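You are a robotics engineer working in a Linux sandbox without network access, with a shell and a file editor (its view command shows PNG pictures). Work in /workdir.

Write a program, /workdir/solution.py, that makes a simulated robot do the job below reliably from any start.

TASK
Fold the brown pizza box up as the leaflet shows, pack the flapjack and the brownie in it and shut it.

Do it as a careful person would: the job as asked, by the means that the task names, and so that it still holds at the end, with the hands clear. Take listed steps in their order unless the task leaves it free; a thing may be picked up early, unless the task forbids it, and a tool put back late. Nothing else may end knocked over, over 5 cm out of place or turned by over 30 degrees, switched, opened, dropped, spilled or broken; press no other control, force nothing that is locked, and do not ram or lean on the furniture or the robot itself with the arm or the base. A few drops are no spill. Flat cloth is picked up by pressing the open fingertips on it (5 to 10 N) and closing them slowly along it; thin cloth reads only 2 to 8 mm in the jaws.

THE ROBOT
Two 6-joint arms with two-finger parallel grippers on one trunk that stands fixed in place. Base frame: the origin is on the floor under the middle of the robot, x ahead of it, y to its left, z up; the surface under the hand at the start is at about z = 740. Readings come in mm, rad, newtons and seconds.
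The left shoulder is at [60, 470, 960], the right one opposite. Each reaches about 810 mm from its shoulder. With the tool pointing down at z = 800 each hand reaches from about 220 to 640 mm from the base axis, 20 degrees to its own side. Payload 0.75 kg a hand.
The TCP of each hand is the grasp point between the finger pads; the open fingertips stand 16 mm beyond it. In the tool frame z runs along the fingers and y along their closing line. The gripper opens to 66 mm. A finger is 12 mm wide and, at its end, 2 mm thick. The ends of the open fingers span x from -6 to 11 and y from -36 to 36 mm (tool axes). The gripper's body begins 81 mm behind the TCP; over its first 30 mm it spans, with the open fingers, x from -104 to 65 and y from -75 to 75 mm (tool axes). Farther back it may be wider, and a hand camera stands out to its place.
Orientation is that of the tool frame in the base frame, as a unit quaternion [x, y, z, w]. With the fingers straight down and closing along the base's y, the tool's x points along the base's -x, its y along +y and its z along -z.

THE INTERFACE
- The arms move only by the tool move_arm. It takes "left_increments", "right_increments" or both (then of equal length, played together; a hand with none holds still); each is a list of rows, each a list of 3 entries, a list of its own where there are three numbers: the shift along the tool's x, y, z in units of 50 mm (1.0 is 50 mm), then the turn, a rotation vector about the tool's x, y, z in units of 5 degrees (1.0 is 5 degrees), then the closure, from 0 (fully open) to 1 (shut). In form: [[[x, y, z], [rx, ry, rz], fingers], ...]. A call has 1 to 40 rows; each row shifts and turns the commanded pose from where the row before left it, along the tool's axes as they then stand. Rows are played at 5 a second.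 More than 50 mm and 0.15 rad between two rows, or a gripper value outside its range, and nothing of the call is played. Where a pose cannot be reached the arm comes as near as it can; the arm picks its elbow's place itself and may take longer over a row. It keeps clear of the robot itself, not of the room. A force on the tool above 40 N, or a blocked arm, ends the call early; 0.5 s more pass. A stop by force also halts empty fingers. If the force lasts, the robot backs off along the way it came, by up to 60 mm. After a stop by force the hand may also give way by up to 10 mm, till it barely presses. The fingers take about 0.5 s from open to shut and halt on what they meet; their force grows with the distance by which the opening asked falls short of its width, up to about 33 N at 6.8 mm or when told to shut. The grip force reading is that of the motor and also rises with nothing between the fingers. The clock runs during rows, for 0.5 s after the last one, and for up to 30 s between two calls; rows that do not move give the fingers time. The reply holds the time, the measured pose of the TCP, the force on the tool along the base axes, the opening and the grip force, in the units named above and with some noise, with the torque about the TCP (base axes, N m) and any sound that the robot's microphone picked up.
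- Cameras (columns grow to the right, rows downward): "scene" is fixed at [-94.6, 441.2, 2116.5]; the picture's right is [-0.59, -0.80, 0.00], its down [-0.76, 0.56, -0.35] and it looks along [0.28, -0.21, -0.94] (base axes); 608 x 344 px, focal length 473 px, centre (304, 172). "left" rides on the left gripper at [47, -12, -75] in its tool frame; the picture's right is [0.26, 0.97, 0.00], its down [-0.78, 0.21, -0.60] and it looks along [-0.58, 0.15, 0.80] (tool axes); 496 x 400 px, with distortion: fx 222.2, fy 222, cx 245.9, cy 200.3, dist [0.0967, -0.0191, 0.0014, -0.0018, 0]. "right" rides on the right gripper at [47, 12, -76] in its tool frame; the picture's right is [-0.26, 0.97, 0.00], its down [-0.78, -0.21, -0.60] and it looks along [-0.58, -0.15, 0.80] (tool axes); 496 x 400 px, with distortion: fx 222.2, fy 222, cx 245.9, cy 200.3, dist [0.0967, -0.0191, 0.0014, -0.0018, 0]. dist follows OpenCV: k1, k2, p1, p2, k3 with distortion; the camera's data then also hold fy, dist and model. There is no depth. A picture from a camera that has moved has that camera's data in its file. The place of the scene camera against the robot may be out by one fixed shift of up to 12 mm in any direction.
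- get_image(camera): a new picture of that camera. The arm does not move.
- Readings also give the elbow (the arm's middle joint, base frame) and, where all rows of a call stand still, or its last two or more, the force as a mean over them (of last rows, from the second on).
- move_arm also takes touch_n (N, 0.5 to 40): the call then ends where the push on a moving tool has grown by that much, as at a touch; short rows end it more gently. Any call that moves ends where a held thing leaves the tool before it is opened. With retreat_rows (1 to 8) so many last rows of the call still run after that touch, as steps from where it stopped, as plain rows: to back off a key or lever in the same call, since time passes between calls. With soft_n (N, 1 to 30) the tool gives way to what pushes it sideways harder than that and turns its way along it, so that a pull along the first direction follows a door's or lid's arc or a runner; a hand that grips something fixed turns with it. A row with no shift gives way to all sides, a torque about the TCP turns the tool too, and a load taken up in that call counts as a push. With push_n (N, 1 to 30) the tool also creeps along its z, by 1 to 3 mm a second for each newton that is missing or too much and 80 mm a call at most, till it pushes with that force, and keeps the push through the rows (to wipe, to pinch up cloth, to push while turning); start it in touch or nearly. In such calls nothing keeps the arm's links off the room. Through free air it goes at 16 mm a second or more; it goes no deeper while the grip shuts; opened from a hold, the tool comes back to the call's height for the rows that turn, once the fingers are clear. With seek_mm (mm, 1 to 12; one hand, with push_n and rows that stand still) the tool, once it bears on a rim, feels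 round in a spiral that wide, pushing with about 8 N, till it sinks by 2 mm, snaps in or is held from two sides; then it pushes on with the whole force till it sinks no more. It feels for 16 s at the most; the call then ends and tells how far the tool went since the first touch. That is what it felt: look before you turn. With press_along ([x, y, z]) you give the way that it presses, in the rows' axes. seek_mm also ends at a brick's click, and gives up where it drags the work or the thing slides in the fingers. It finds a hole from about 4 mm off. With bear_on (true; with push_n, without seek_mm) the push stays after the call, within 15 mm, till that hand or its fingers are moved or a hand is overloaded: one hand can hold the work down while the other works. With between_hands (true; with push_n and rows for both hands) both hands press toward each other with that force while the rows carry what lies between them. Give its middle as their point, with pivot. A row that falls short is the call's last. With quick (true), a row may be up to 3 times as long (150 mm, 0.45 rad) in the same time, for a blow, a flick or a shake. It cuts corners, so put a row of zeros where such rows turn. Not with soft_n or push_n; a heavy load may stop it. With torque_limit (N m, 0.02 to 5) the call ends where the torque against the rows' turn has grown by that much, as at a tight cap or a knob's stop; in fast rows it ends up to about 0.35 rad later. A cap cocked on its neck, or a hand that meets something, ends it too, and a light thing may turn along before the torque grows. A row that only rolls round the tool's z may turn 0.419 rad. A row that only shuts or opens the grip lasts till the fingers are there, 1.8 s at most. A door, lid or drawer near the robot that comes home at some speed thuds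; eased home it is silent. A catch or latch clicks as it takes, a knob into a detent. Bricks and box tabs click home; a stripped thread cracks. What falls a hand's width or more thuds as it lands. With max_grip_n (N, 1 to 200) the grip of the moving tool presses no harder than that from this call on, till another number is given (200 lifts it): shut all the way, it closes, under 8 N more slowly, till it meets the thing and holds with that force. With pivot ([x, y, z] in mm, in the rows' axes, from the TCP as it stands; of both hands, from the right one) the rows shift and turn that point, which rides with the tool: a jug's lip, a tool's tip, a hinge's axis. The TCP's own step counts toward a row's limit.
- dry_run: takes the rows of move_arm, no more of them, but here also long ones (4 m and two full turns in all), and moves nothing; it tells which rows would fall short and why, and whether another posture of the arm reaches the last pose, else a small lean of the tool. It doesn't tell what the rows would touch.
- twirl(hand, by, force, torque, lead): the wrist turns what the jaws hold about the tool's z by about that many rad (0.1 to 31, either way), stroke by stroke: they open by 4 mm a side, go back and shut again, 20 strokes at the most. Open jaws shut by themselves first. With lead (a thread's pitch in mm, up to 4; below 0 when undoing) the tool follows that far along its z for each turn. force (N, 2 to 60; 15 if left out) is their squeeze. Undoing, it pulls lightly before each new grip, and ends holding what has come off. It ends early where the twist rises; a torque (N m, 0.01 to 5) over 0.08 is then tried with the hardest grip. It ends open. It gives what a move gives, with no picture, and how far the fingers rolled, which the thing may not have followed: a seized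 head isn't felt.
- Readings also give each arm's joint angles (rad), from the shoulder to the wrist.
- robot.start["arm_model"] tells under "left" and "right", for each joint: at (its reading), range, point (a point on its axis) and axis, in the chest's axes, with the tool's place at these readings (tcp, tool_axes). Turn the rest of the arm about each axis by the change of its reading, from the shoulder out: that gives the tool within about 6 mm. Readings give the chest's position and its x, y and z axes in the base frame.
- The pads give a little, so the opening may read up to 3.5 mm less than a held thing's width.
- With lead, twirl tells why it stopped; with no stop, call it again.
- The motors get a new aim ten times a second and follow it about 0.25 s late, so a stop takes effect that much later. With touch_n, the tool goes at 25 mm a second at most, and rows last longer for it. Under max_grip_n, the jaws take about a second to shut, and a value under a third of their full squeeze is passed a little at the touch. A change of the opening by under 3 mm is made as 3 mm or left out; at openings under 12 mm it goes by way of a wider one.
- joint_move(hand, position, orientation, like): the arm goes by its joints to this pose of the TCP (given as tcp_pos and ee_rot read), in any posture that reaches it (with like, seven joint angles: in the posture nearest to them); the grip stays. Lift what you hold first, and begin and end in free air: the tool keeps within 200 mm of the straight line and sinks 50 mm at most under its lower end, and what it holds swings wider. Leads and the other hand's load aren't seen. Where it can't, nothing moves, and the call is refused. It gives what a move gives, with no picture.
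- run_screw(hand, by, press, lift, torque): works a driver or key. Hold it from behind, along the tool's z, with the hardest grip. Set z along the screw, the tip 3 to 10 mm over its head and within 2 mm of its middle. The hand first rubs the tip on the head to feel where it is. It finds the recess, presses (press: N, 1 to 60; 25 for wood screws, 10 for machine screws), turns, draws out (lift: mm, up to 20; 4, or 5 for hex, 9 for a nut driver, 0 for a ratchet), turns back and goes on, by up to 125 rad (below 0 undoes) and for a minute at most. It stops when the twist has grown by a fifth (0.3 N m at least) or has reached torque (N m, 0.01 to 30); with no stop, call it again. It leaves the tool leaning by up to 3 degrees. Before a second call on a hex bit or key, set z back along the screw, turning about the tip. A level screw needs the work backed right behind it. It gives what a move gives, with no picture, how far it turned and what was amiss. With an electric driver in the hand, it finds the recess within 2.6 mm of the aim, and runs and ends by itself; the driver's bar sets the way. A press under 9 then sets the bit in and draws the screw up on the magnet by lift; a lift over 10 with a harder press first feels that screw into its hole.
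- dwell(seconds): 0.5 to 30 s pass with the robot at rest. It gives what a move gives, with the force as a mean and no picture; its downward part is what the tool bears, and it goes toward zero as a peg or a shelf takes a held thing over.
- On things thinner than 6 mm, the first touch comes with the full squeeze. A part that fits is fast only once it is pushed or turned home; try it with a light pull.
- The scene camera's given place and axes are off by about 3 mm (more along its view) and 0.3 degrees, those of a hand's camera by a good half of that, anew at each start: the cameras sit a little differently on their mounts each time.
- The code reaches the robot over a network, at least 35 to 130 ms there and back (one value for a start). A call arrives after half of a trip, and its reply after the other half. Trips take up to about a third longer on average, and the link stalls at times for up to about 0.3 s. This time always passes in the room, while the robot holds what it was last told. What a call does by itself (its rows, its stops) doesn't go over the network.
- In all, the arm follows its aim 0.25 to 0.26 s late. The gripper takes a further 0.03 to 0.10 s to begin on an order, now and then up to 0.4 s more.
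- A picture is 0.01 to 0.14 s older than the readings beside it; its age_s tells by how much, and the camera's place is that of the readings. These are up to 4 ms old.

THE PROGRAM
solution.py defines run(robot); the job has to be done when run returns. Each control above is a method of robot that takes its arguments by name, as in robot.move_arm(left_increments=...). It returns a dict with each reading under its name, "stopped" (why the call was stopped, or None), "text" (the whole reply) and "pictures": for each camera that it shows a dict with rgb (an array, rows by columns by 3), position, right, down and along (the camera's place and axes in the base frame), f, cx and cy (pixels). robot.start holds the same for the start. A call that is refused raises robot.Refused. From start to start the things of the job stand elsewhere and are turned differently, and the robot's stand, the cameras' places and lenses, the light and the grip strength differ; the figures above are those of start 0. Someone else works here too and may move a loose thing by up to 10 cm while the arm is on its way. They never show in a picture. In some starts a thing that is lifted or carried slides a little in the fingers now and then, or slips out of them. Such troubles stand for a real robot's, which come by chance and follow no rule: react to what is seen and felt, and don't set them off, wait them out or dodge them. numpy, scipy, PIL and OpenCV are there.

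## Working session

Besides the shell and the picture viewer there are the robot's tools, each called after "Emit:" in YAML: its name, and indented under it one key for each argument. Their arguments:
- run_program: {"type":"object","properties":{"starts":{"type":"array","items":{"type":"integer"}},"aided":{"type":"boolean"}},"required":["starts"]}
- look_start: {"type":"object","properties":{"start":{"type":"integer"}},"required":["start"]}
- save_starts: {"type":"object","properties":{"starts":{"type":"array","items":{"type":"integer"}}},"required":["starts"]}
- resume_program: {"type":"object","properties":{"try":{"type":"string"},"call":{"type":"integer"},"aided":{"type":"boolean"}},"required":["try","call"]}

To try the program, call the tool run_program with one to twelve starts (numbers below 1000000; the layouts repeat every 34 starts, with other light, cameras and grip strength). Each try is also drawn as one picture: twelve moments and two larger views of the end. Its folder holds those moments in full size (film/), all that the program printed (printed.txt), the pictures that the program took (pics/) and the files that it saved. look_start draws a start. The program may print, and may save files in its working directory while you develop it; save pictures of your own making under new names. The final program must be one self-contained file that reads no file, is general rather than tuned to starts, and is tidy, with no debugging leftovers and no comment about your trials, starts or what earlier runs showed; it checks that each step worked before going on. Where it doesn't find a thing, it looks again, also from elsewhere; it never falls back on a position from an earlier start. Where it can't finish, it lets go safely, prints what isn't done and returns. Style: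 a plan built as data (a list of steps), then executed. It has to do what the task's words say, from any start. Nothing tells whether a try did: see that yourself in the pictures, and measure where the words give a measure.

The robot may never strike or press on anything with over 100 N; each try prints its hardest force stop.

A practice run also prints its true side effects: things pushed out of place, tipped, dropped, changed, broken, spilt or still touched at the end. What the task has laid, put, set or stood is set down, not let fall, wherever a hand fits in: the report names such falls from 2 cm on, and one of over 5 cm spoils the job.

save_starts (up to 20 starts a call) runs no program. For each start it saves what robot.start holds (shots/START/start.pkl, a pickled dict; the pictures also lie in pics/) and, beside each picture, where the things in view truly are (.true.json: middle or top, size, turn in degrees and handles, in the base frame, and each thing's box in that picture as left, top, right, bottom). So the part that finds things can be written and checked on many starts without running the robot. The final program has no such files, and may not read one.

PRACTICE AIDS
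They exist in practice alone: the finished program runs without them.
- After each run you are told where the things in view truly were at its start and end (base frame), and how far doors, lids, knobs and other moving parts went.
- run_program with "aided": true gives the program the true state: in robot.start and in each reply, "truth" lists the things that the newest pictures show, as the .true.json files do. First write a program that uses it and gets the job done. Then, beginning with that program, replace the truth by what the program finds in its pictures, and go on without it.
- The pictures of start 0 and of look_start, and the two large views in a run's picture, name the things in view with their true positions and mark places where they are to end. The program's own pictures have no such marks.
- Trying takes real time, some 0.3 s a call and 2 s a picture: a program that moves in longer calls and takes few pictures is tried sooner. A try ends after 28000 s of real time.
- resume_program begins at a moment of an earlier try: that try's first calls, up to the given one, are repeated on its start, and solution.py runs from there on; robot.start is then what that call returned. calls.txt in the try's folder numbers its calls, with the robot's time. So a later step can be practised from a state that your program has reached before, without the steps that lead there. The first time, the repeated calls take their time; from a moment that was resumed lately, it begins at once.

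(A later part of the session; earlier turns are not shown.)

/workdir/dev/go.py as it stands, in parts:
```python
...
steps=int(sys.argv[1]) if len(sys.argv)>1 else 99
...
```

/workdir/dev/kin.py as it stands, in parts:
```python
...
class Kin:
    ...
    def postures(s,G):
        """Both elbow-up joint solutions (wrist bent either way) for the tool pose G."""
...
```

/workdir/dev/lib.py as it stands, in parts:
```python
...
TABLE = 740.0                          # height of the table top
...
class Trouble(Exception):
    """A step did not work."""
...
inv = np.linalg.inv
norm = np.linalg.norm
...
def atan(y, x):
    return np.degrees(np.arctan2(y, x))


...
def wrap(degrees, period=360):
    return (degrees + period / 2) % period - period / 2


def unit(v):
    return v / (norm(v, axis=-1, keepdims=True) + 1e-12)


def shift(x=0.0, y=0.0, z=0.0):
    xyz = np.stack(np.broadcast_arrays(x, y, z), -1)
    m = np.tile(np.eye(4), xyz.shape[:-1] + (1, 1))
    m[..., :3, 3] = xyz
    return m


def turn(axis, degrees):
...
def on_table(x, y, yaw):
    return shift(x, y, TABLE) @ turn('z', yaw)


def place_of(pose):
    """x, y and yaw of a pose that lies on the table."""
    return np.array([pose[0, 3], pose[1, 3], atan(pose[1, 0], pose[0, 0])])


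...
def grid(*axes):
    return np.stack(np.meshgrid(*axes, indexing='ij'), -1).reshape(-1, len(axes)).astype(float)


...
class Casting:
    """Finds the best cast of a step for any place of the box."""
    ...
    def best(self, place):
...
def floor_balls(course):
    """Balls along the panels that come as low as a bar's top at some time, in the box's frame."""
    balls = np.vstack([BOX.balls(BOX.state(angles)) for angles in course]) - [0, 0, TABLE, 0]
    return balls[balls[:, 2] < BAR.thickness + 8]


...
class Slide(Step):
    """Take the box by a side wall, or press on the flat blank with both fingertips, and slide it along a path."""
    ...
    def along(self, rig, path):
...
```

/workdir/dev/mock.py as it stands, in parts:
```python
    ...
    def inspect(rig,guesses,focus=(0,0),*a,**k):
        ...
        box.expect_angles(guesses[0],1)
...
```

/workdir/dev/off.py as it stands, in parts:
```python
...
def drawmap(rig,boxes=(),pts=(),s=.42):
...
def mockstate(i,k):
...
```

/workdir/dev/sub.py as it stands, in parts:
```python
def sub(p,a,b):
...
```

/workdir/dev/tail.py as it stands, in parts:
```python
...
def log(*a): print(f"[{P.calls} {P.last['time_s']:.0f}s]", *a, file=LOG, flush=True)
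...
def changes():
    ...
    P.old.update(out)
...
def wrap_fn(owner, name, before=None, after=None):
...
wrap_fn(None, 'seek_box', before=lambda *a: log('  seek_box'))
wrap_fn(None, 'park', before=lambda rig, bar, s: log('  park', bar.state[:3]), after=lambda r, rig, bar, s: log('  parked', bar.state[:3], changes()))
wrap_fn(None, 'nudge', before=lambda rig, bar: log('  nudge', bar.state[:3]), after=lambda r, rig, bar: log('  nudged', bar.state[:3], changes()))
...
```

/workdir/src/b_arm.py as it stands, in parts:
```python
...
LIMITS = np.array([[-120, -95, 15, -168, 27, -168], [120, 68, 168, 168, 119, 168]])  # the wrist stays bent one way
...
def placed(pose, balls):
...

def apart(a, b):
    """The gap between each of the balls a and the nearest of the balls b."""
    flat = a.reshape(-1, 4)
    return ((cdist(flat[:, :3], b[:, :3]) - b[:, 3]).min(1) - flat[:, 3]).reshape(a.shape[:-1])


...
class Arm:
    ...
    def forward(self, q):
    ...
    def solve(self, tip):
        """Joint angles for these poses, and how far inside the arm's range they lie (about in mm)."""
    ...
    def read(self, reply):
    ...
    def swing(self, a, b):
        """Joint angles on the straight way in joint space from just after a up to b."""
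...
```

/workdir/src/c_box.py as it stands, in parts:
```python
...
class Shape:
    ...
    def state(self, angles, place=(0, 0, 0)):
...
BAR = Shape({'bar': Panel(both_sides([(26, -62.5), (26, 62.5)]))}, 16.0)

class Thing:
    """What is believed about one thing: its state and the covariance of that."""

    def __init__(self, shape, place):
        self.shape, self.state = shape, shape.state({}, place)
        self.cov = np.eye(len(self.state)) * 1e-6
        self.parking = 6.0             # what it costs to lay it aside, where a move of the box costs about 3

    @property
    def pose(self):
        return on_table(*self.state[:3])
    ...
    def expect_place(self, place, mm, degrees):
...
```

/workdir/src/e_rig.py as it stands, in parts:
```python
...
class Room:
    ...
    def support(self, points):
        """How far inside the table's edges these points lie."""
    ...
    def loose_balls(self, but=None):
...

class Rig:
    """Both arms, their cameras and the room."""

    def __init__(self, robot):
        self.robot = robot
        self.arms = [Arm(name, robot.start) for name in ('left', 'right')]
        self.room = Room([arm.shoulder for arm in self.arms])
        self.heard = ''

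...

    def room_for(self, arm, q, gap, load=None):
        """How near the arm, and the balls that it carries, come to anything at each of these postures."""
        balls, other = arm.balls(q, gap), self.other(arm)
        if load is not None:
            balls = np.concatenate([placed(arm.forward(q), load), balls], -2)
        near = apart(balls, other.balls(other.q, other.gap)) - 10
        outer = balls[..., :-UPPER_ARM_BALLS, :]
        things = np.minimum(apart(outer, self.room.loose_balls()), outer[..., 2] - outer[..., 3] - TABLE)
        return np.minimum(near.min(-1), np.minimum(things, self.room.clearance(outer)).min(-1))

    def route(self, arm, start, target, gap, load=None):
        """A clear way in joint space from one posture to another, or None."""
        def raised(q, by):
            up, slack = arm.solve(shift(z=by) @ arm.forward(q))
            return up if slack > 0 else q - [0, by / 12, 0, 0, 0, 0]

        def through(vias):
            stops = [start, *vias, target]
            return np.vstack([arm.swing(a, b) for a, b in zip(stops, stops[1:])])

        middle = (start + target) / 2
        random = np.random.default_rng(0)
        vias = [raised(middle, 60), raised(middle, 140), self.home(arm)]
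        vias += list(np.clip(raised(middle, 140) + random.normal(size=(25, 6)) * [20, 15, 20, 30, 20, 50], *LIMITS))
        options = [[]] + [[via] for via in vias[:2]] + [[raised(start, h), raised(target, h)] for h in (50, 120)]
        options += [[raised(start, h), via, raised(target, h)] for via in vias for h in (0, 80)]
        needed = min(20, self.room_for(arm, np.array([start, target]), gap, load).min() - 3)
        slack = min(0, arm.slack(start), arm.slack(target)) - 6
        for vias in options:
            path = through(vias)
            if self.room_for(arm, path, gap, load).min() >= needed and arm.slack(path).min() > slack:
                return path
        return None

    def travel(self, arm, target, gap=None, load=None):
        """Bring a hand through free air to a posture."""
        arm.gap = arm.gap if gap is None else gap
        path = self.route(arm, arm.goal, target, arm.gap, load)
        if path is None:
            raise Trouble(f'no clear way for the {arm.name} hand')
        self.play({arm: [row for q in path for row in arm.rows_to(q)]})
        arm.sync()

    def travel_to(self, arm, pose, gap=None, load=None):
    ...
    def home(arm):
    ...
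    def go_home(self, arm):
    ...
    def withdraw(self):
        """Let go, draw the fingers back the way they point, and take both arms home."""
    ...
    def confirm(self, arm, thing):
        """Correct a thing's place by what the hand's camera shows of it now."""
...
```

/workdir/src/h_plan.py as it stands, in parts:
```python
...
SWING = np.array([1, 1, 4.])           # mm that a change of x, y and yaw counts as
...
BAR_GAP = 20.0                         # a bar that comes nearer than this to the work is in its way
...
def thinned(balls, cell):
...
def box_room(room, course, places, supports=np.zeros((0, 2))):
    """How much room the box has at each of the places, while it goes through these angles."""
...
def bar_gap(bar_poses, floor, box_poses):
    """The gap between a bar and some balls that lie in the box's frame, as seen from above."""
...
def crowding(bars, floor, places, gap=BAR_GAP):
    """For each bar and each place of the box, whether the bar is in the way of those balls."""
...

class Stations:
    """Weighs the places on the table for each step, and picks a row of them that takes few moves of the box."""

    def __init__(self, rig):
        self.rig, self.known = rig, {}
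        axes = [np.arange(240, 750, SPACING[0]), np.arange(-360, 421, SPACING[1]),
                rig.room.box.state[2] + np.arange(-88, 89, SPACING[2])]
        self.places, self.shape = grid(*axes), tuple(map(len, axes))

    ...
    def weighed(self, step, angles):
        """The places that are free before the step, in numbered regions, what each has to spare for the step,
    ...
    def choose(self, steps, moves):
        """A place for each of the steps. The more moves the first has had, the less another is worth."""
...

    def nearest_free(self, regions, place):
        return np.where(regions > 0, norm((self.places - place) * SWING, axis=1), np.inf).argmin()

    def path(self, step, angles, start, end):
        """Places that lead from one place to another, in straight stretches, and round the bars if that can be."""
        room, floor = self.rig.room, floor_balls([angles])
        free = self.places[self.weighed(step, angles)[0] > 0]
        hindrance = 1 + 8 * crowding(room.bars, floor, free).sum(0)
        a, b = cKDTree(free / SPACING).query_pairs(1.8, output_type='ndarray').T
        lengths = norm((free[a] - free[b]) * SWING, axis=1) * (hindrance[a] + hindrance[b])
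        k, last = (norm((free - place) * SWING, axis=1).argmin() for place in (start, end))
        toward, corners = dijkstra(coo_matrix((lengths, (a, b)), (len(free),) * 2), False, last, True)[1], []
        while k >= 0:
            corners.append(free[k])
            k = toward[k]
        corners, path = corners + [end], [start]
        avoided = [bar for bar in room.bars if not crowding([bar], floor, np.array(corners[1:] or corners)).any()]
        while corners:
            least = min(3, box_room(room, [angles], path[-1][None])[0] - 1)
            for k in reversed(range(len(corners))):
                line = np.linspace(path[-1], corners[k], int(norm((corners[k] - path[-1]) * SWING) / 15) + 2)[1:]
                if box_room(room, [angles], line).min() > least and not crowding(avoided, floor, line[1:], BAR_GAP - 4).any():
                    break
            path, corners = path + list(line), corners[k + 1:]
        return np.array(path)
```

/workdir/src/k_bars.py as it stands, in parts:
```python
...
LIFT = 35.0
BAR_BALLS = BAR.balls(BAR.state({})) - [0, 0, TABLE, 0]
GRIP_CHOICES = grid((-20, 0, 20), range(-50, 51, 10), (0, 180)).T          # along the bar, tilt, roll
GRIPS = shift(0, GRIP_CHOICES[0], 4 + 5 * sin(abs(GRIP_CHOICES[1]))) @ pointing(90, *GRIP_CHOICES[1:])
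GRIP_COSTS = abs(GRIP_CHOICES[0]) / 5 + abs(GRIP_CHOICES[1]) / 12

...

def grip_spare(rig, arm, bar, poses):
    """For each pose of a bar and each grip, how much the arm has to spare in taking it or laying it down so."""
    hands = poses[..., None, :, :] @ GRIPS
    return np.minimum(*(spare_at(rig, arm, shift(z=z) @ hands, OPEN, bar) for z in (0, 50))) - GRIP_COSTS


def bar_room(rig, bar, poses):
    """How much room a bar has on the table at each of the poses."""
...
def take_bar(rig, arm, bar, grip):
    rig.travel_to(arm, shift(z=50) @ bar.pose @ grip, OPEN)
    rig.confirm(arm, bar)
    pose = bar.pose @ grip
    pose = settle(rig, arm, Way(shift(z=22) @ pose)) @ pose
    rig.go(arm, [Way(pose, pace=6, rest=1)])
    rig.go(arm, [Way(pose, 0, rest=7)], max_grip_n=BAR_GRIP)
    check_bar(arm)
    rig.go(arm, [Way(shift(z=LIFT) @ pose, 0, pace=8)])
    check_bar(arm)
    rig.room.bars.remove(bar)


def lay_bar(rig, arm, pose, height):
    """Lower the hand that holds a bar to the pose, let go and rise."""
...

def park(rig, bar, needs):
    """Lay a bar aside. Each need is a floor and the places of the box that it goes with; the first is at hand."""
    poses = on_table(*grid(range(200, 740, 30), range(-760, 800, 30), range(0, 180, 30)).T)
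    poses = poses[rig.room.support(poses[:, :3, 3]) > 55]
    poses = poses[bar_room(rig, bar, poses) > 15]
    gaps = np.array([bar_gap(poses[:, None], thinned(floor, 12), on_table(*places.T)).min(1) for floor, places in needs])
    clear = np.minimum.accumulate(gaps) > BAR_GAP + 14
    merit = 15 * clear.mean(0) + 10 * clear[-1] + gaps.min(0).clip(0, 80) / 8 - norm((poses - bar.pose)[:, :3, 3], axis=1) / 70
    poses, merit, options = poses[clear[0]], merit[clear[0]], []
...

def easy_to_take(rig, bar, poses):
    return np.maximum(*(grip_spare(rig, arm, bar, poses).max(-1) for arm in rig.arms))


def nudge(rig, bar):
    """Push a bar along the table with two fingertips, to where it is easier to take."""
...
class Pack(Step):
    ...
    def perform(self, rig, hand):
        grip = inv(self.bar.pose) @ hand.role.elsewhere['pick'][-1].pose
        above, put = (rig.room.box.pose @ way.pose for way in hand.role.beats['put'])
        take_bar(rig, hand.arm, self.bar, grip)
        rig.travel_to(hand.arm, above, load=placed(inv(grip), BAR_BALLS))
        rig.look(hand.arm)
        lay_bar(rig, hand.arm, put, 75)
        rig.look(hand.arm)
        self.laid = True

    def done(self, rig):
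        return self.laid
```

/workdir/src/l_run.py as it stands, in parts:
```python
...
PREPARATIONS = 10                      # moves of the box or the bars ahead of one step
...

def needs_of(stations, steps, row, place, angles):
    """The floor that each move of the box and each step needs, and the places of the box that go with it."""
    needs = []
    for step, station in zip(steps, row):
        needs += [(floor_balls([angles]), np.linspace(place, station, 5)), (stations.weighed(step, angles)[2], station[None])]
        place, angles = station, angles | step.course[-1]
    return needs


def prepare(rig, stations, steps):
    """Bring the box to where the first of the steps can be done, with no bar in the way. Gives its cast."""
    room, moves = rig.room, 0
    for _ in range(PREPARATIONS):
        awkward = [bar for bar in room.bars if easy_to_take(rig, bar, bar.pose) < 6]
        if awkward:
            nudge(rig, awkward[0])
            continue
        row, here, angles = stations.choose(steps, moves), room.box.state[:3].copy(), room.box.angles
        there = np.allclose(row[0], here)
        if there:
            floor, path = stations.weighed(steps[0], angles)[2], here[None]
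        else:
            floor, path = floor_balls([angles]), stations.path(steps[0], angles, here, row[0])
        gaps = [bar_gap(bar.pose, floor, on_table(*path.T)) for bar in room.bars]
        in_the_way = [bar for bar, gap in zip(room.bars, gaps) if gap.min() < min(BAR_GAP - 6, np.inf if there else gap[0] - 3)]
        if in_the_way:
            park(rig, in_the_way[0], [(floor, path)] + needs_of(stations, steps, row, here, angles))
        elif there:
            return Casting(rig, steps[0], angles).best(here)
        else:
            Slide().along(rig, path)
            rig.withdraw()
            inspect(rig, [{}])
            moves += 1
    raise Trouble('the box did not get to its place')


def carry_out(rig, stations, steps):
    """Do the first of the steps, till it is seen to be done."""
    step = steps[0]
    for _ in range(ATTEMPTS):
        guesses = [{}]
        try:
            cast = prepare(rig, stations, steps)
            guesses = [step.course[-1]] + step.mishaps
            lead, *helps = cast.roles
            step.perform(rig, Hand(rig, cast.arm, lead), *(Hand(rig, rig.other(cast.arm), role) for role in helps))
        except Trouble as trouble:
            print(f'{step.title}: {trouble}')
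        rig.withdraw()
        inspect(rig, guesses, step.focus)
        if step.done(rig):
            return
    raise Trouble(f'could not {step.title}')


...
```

View /tmp/m.png

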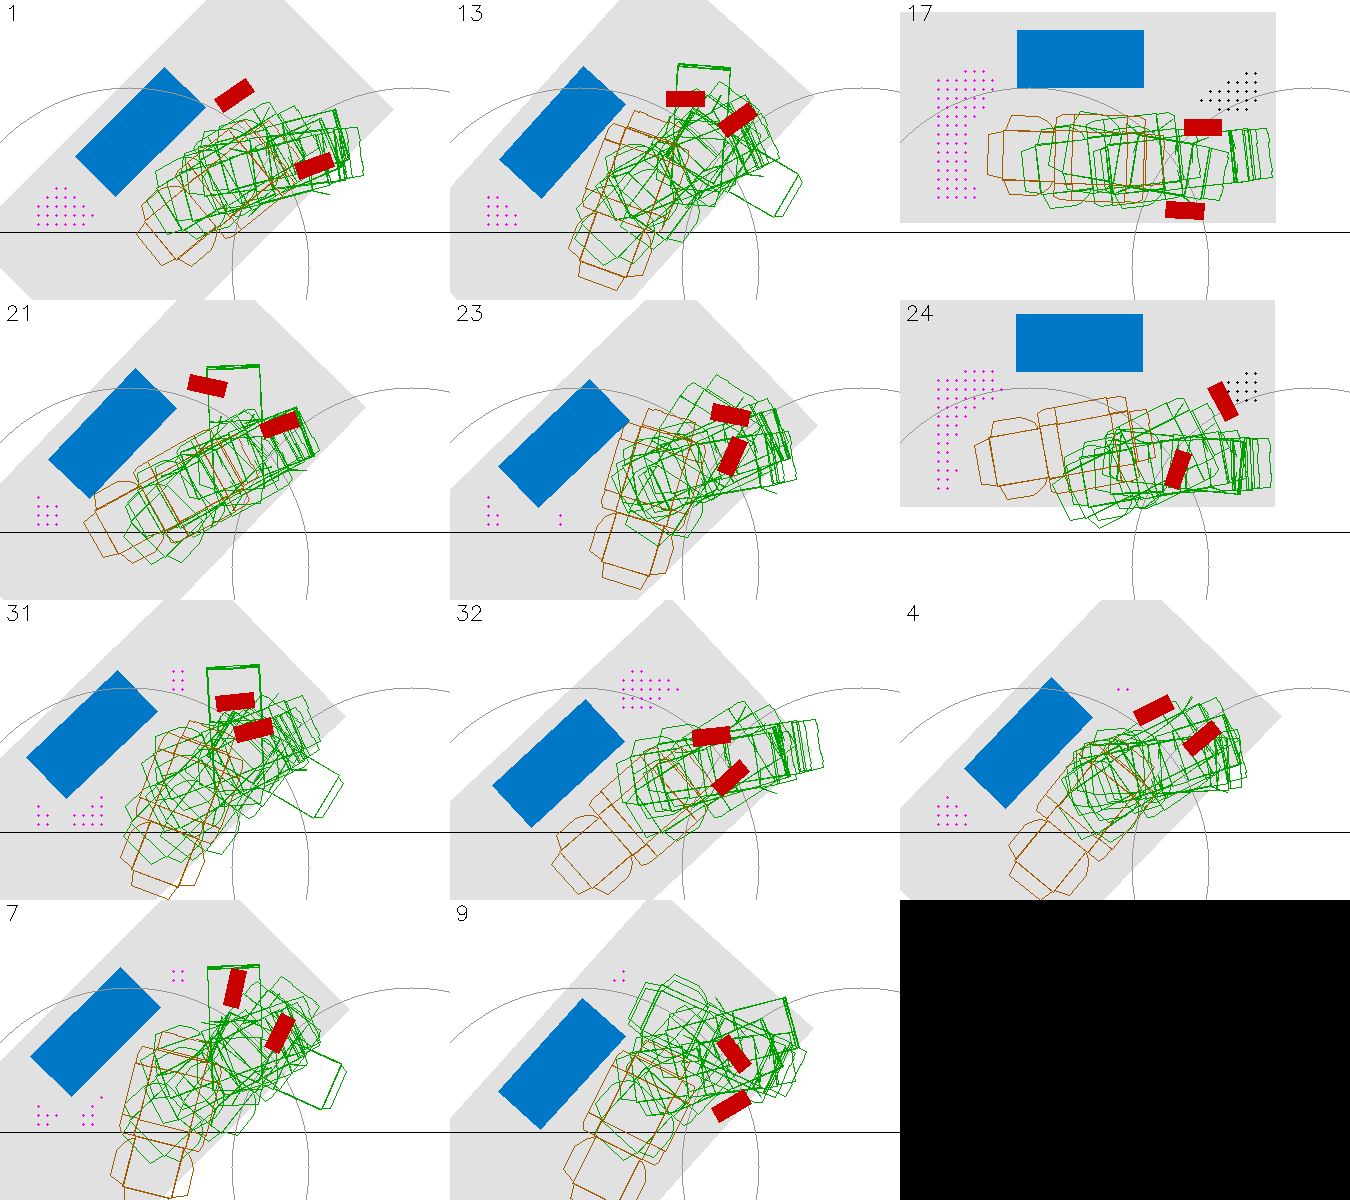

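```bash
cd /workdir
cat > /tmp/e.py <<'E'
from sub import sub
sub('b_arm.py','''    flat = a.reshape(-1, 4)
    return ((cdist(flat[:, :3], b[:, :3]) - b[:, 3]).min(1) - flat[:, 3]).reshape(a.shape[:-1])''','''    flat = a.reshape(-1, 4)
    gaps = [(cdist(some[:, :3], b[:, :3]) - b[:, 3]).min(1) for some in np.array_split(flat, len(flat) // 2000 + 1)]
    return (np.concatenate(gaps) - flat[:, 3]).reshape(a.shape[:-1])''')
s=open('src/e_rig.py').read()
a=s.index("    def route(");b=s.index("    def travel(")
s=s[:a]+'''    def route(self, arm, start, target, gap, load=None):
        """A clear way in joint space from one posture to another, or None."""
        def raised(q, by):
            up, slack = arm.solve(shift(z=by) @ arm.forward(q))
            return up if slack > 0 else q - [0, by / 12, 0, 0, 0, 0]

        def through(stops):
            return np.vstack([arm.swing(a, b) for a, b in zip(stops, stops[1:])])

        def clear(*stops):
            path = through(stops)
            return arm.slack(path).min() > slack and self.room_for(arm, path, gap, load).min() >= needed

        needed = min(20, self.room_for(arm, np.array([start, target]), gap, load).min() - 3)
        slack = min(0, arm.slack(start), arm.slack(target)) - 6
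        middles = [raised((start + target) / 2, height) for height in (25, 60, 140)]
        options = [[]] + [[middle] for middle in middles] + [[raised(start, h), raised(target, h)] for h in (50, 120)]
        options += [[raised(start, h), via, raised(target, h)] for via in (middles[-1], self.home(arm)) for h in (0, 80)]
        for vias in options:
            if clear(start, *vias, target):
                return through([start, *vias, target])
        needed = min(needed, 12)
        stops = search_way(start, target, clear)
        return stops and through(stops)

'''+s[b:]
s=s.replace('''class Rig:''','''def search_way(start, target, clear):
    """Postures from start to target with clear ways between them, found by growing branches from both ends; or None."""
    random, trees = np.random.default_rng(0), ([[start]], [[target]])
    for k in range(1200):
        own, other = trees[k % 2], trees[1 - k % 2]
        aim = np.clip((start + target) / 2 + random.normal(size=6) * [30, 30, 35, 50, 25, 70], *LIMITS)
        branch = min(own, key=lambda branch: norm(branch[-1] - aim))
        new = branch[-1] + 25 * unit(aim - branch[-1])
        if clear(branch[-1], new):
            own.append(branch + [new])
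            near = min(other, key=lambda branch: norm(branch[-1] - new))
            if clear(new, near[-1]):
                rest = (own[-1] + near[::-1])[::1 - k % 2 * 2]
                stops = [rest.pop(0)]
                while rest:
                    farthest = next((n for n in range(len(rest) - 1, 0, -1) if clear(stops[-1], rest[n])), 0)
                    stops, rest = stops + [rest[farthest]], rest[farthest + 1:]
                return stops
    return None


class Rig:''')
open('src/e_rig.py','w').write(s)

sub('h_plan.py','''        avoided = [bar for bar in room.bars if not crowding([bar], floor, np.array(corners[1:] or corners)).any()]
        while corners:
            least = min(3, box_room(room, [angles], path[-1][None])[0] - 1)
            for k in reversed(range(len(corners))):
                line = np.linspace(path[-1], corners[k], int(norm((corners[k] - path[-1]) * SWING) / 15) + 2)[1:]
                if box_room(room, [angles], line).min() > least and not crowding(avoided, floor, line[1:], BAR_GAP - 4).any():
                    break
            path, corners = path + list(line), corners[k + 1:]
''','''        avoided = [bar for bar in room.bars if not crowding([bar], floor, np.array(corners[2:] + [end]), BAR_GAP - 6).any()]
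        while corners:
            for k in reversed(range(len(corners))):
                line = np.linspace(path[-1], corners[k], int(norm((corners[k] - path[-1]) * SWING) / 15) + 2)
                spare = box_room(room, [angles], line)
                if spare.min() > min(3, spare[0] - 1) and not any(in_the_way(bar, floor, line) for bar in avoided):
                    break
            path, corners = path + list(line[1:]), corners[k + 1:]
''')
sub('h_plan.py','''class Stations:''','''def in_the_way(bar, floor, places):
    """Whether those balls come too near the bar at one place of the box, or on its way along several."""
    gaps = bar_gap(bar.pose, floor, on_table(*places.T))
    return gaps.min() < min(BAR_GAP - 6, gaps[0] - 3 if len(places) > 1 else np.inf)


class Stations:''')
sub('h_plan.py','''    def nearest_free(''','''    def needs(self, steps, row):
        """In turn, the floor that each move of the box and each step needs, and the box's places meanwhile."""
        place, angles, needs = self.rig.room.box.state[:3], self.rig.room.box.angles, []
        for step, station in zip(steps, row):
            if not np.allclose(place, station):
                needs.append((floor_balls([angles]), self.path(step, angles, place, station)))
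            needs.append((self.weighed(step, angles)[2], station[None]))
            place, angles = station, angles | step.course[-1]
        return needs

    def nearest_free(''')
s=open('src/l_run.py').read()
a=s.index("def needs_of");b=s.index("def carry_out")
s=s[:a]+'''def prepare(rig, stations, steps):
    """Bring the box to where the first of the steps can be done, with no bar in the way. Gives its cast."""
    room, moves = rig.room, 0
    for _ in range(PREPARATIONS):
        awkward = [bar for bar in room.bars if easy_to_take(rig, bar, bar.pose) < 6]
        if awkward:
            nudge(rig, awkward[0])
            continue
        needs = stations.needs(steps, stations.choose(steps, moves))
        if any(park(rig, bar, needs) for bar in list(room.bars)):
            continue
        floor, places = needs[0]
        if any(in_the_way(bar, floor, places) for bar in room.bars):
            raise Trouble('a bar is in the way')
        if len(places) == 1:
            return Casting(rig, steps[0], room.box.angles).best(places[0])
        Slide().along(rig, places)
        rig.withdraw()
        inspect(rig, [{}])
        moves += 1
    raise Trouble('the box did not get to its place')


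'''+s[b:]
open('src/l_run.py','w').write(s)

s=open('src/k_bars.py').read()
a=s.index("def park(");b=s.index("def easy_to_take")
s=s[:a]+'''def parking_options(rig, bar, needs, clear_for):
    """Score, arm, grip and pose for laying a bar where it is clear of more than so many of the needs,
    or where the other arm can take it on."""
    poses = on_table(*grid(range(200, 760, 30), range(-760, 950, 30), range(0, 180, 30)).T)
    poses = poses[rig.room.support(poses[:, :3, 3]) > 55]
    poses = poses[bar_room(rig, bar, poses) > 15]
    gaps = np.array([bar_gap(poses[:, None], thinned(floor, 12), on_table(*places[::-2].T)).min(1) for floor, places in needs])
    lasts = (np.minimum.accumulate(gaps) > BAR_GAP + 12).sum(0)
    merit = np.where(lasts == len(needs), 25 + gaps.min(0).clip(0, 70) / 10, 8 * lasts / len(needs))
    merit[lasts <= clear_for] = -np.inf
    picks = {arm: grip_spare(rig, arm, bar, bar.pose) for arm in rig.arms}
    for arm, pick in picks.items():
        worth = merit
        if pick.max() > 0 and picks[rig.other(arm)].max() < 6 and not bar.handed_on:
            ease = grip_spare(rig, rig.other(arm), bar, poses, GRIP_CHOICES[0] == 0).max(-1)
            worth = np.maximum(merit, np.where(ease > 10, 10 + ease / 4, -np.inf))
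        spots, worth = poses[np.isfinite(worth)], worth[np.isfinite(worth)]
        for k, about in itertools.product(np.flatnonzero(pick > 0), (0, 180)):
            targets = spots @ turn('z', about)
            spare = np.minimum(grip_spare(rig, arm, bar, targets, [k])[:, 0], pick[k])
            turned = abs(wrap(atan(targets[:, 1, 0], targets[:, 0, 0]) - bar.state[2]))
            effort = norm((targets - bar.pose)[:, :3, 3], axis=1) / 120 + turned / 60 + np.maximum(14 - spare, 0) ** 2 / 12
            scores = np.where(spare > 3, worth - effort, -np.inf)
            yield from ((scores[n], arm, GRIPS[k], targets[n]) for n in np.argsort(-scores)[:2] if spare[n] > 3)


def park(rig, bar, needs):
    """Lay a bar aside if it is in the way of one of the needs and there is a better place. Tells whether it did."""
    clashes = [k for k, need in enumerate(needs) if in_the_way(bar, *need)]
    if not clashes:
        return False
    options = sorted(parking_options(rig, bar, needs, clashes[0]), key=lambda option: -option[0])
    for _, arm, grip, target in options[:8]:
        start, end = (arm.solve(shift(z=LIFT) @ pose @ grip)[0] for pose in (bar.pose, target))
        if rig.route(arm, start, end, 0, bar, grip) is not None:
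            take_bar(rig, arm, bar, grip)
            rig.travel_to(arm, shift(z=LIFT) @ target @ grip, 0, bar, grip)
            lay_bar(rig, arm, target @ grip, 50)
            bar.expect_place(place_of(target), 6, 4)
            bar.handed_on = any(in_the_way(bar, *need) for need in needs)
            rig.confirm(arm, bar)
            rig.go_home(arm)
            return True
    bar.parking *= 3
    return False


'''+s[b:]
s=s.replace('''def grip_spare(rig, arm, bar, poses):''','''def grip_spare(rig, arm, bar, poses, which=slice(None)):''').replace("@ GRIPS\n","@ GRIPS[which]\n").replace("for z in (0, 50))) - GRIP_COSTS\n","for z in (0, 50))) - GRIP_COSTS[which]\n")
s=s.replace("    rig.room.bars.remove(bar)\n","")
s=s.replace("rig.travel_to(hand.arm, above, load=placed(inv(grip), BAR_BALLS))","rig.travel_to(hand.arm, above, 0, self.bar, grip)")
s=s.replace("        self.laid = True\n","        self.laid = True\n        rig.room.bars.remove(self.bar)\n")
s=s.replace("BAR_BALLS = BAR.balls(BAR.state({})) - [0, 0, TABLE, 0]\n","")
open('src/k_bars.py','w').write(s)
sub('c_box.py','''

class Thing:''','''BAR_BALLS = BAR.balls(BAR.state({})) - [0, 0, TABLE, 0]


class Thing:''')
sub('c_box.py','''costs about 3
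''','''costs about 3
        self.handed_on = False         # it has been laid down for the other arm to take
''')
s=open('src/e_rig.py').read()
s=s.replace('''    def room_for(self, arm, q, gap, load=None):
        """How near the arm, and the balls that it carries, come to anything at each of these postures."""''','''    def room_for(self, arm, q, gap, bar=None, grip=None):
        """How near the arm, and the bar that it holds in that grip, come to anything at each of these postures."""''')
s=s.replace('''        if load is not None:
            balls = np.concatenate([placed(arm.forward(q), load), balls], -2)''','''        if bar:
            balls = np.concatenate([placed(arm.forward(q) @ inv(grip), BAR_BALLS), balls], -2)''')
s=s.replace("apart(outer, self.room.loose_balls())","apart(outer, self.room.loose_balls(bar))")
s=s.replace(", load=None):",", *load):").replace("gap, load)","gap, *load)")
open('src/e_rig.py','w').write(s)
T='/workdir/dev/tail.py'
sub(T,"wrap_fn(None, 'park', before=lambda rig, bar, s: log('  park', bar.state[:3]), after=lambda r, rig, bar, s: log('  parked', bar.state[:3], changes()))","wrap_fn(None, 'park', after=lambda r, rig, bar, s: r and log('  park at', bar.state[:3], bar.handed_on, changes()))")
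E
./py /tmp/e.py; grep -n "load" src/e_rig.py; python3 dev/go.py 99 1; export OMP_NUM_THREADS=1; (./py dev/mock.py 24 9 > /tmp/o1 2>&1 &  ./py dev/mock.py 7 32 > /tmp/o2 2>&1; wait); cat /tmp/o1 /tmp/o2;  grep -h "park\|slide\|==" /tmp/mock/9/log.txt | cut -c1-100
```

```text
107:    def route(self, arm, start, target, gap, *load):
118:            return arm.slack(path).min() > slack and self.room_for(arm, path, gap, *load).min() >= needed
120:        needed = min(20, self.room_for(arm, np.array([start, target]), gap, *load).min() - 3)
132:    def travel(self, arm, target, gap=None, *load):
135:        path = self.route(arm, arm.goal, target, arm.gap, *load)
141:    def travel_to(self, arm, pose, gap=None, *load):
145:        self.travel(arm, q, gap, *load)
24 done cpu 102 robot 850s calls 298 slide 4 park 1 nudge 0 TROUBLE 0
fold up the left wall: a bar is in the way
fold up the left wall: a bar is in the way
fold up the left wall: a bar is in the way
fold up the left wall: a bar is in the way
9 FAIL cpu 52 robot 144s calls 62 slide 1 park 2 nudge 0 TROUBLE 4
     [49 124s]   TROUBLE in prepare: a bar is in the way 
     [52 129s]   TROUBLE in prepare: a bar is in the way 
     [55 134s]   TROUBLE in prepare: a bar is in the way 
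     FAILED Traceback (most recent call last):
  File "<string>", line 107, in run
  File "<string>", line 2091, in carry_out
sol.Trouble: could not fold up the left wall

[62 144s] end 

7 done cpu 87 robot 981s calls 344 slide 8 park 2 nudge 0 TROUBLE 0
32 done cpu 67 robot 920s calls 326 slide 6 park 2 nudge 0 TROUBLE 0
[2 6s] == 0 fold up the right wall
[12 26s]   park at [410.  20. -60.] True 
[22 47s]   park at [ 710.  320. -120.] False 
[22 47s]   slide [258. 273.  63.] -> [420. 120.  47.]
[49 124s] == 1 fold up the left wall
```

```bash
cd /workdir && wc -l src/*.py
```

```text
  114 src/a_geometry.py
  193 src/b_arm.py
  135 src/c_box.py
  299 src/d_vision.py
  199 src/e_rig.py
  182 src/f_roles.py
  417 src/g_steps.py
  137 src/h_plan.py
  111 src/i_look.py
   61 src/j_move.py
  181 src/k_bars.py
   71 src/l_run.py
 2100 total
```

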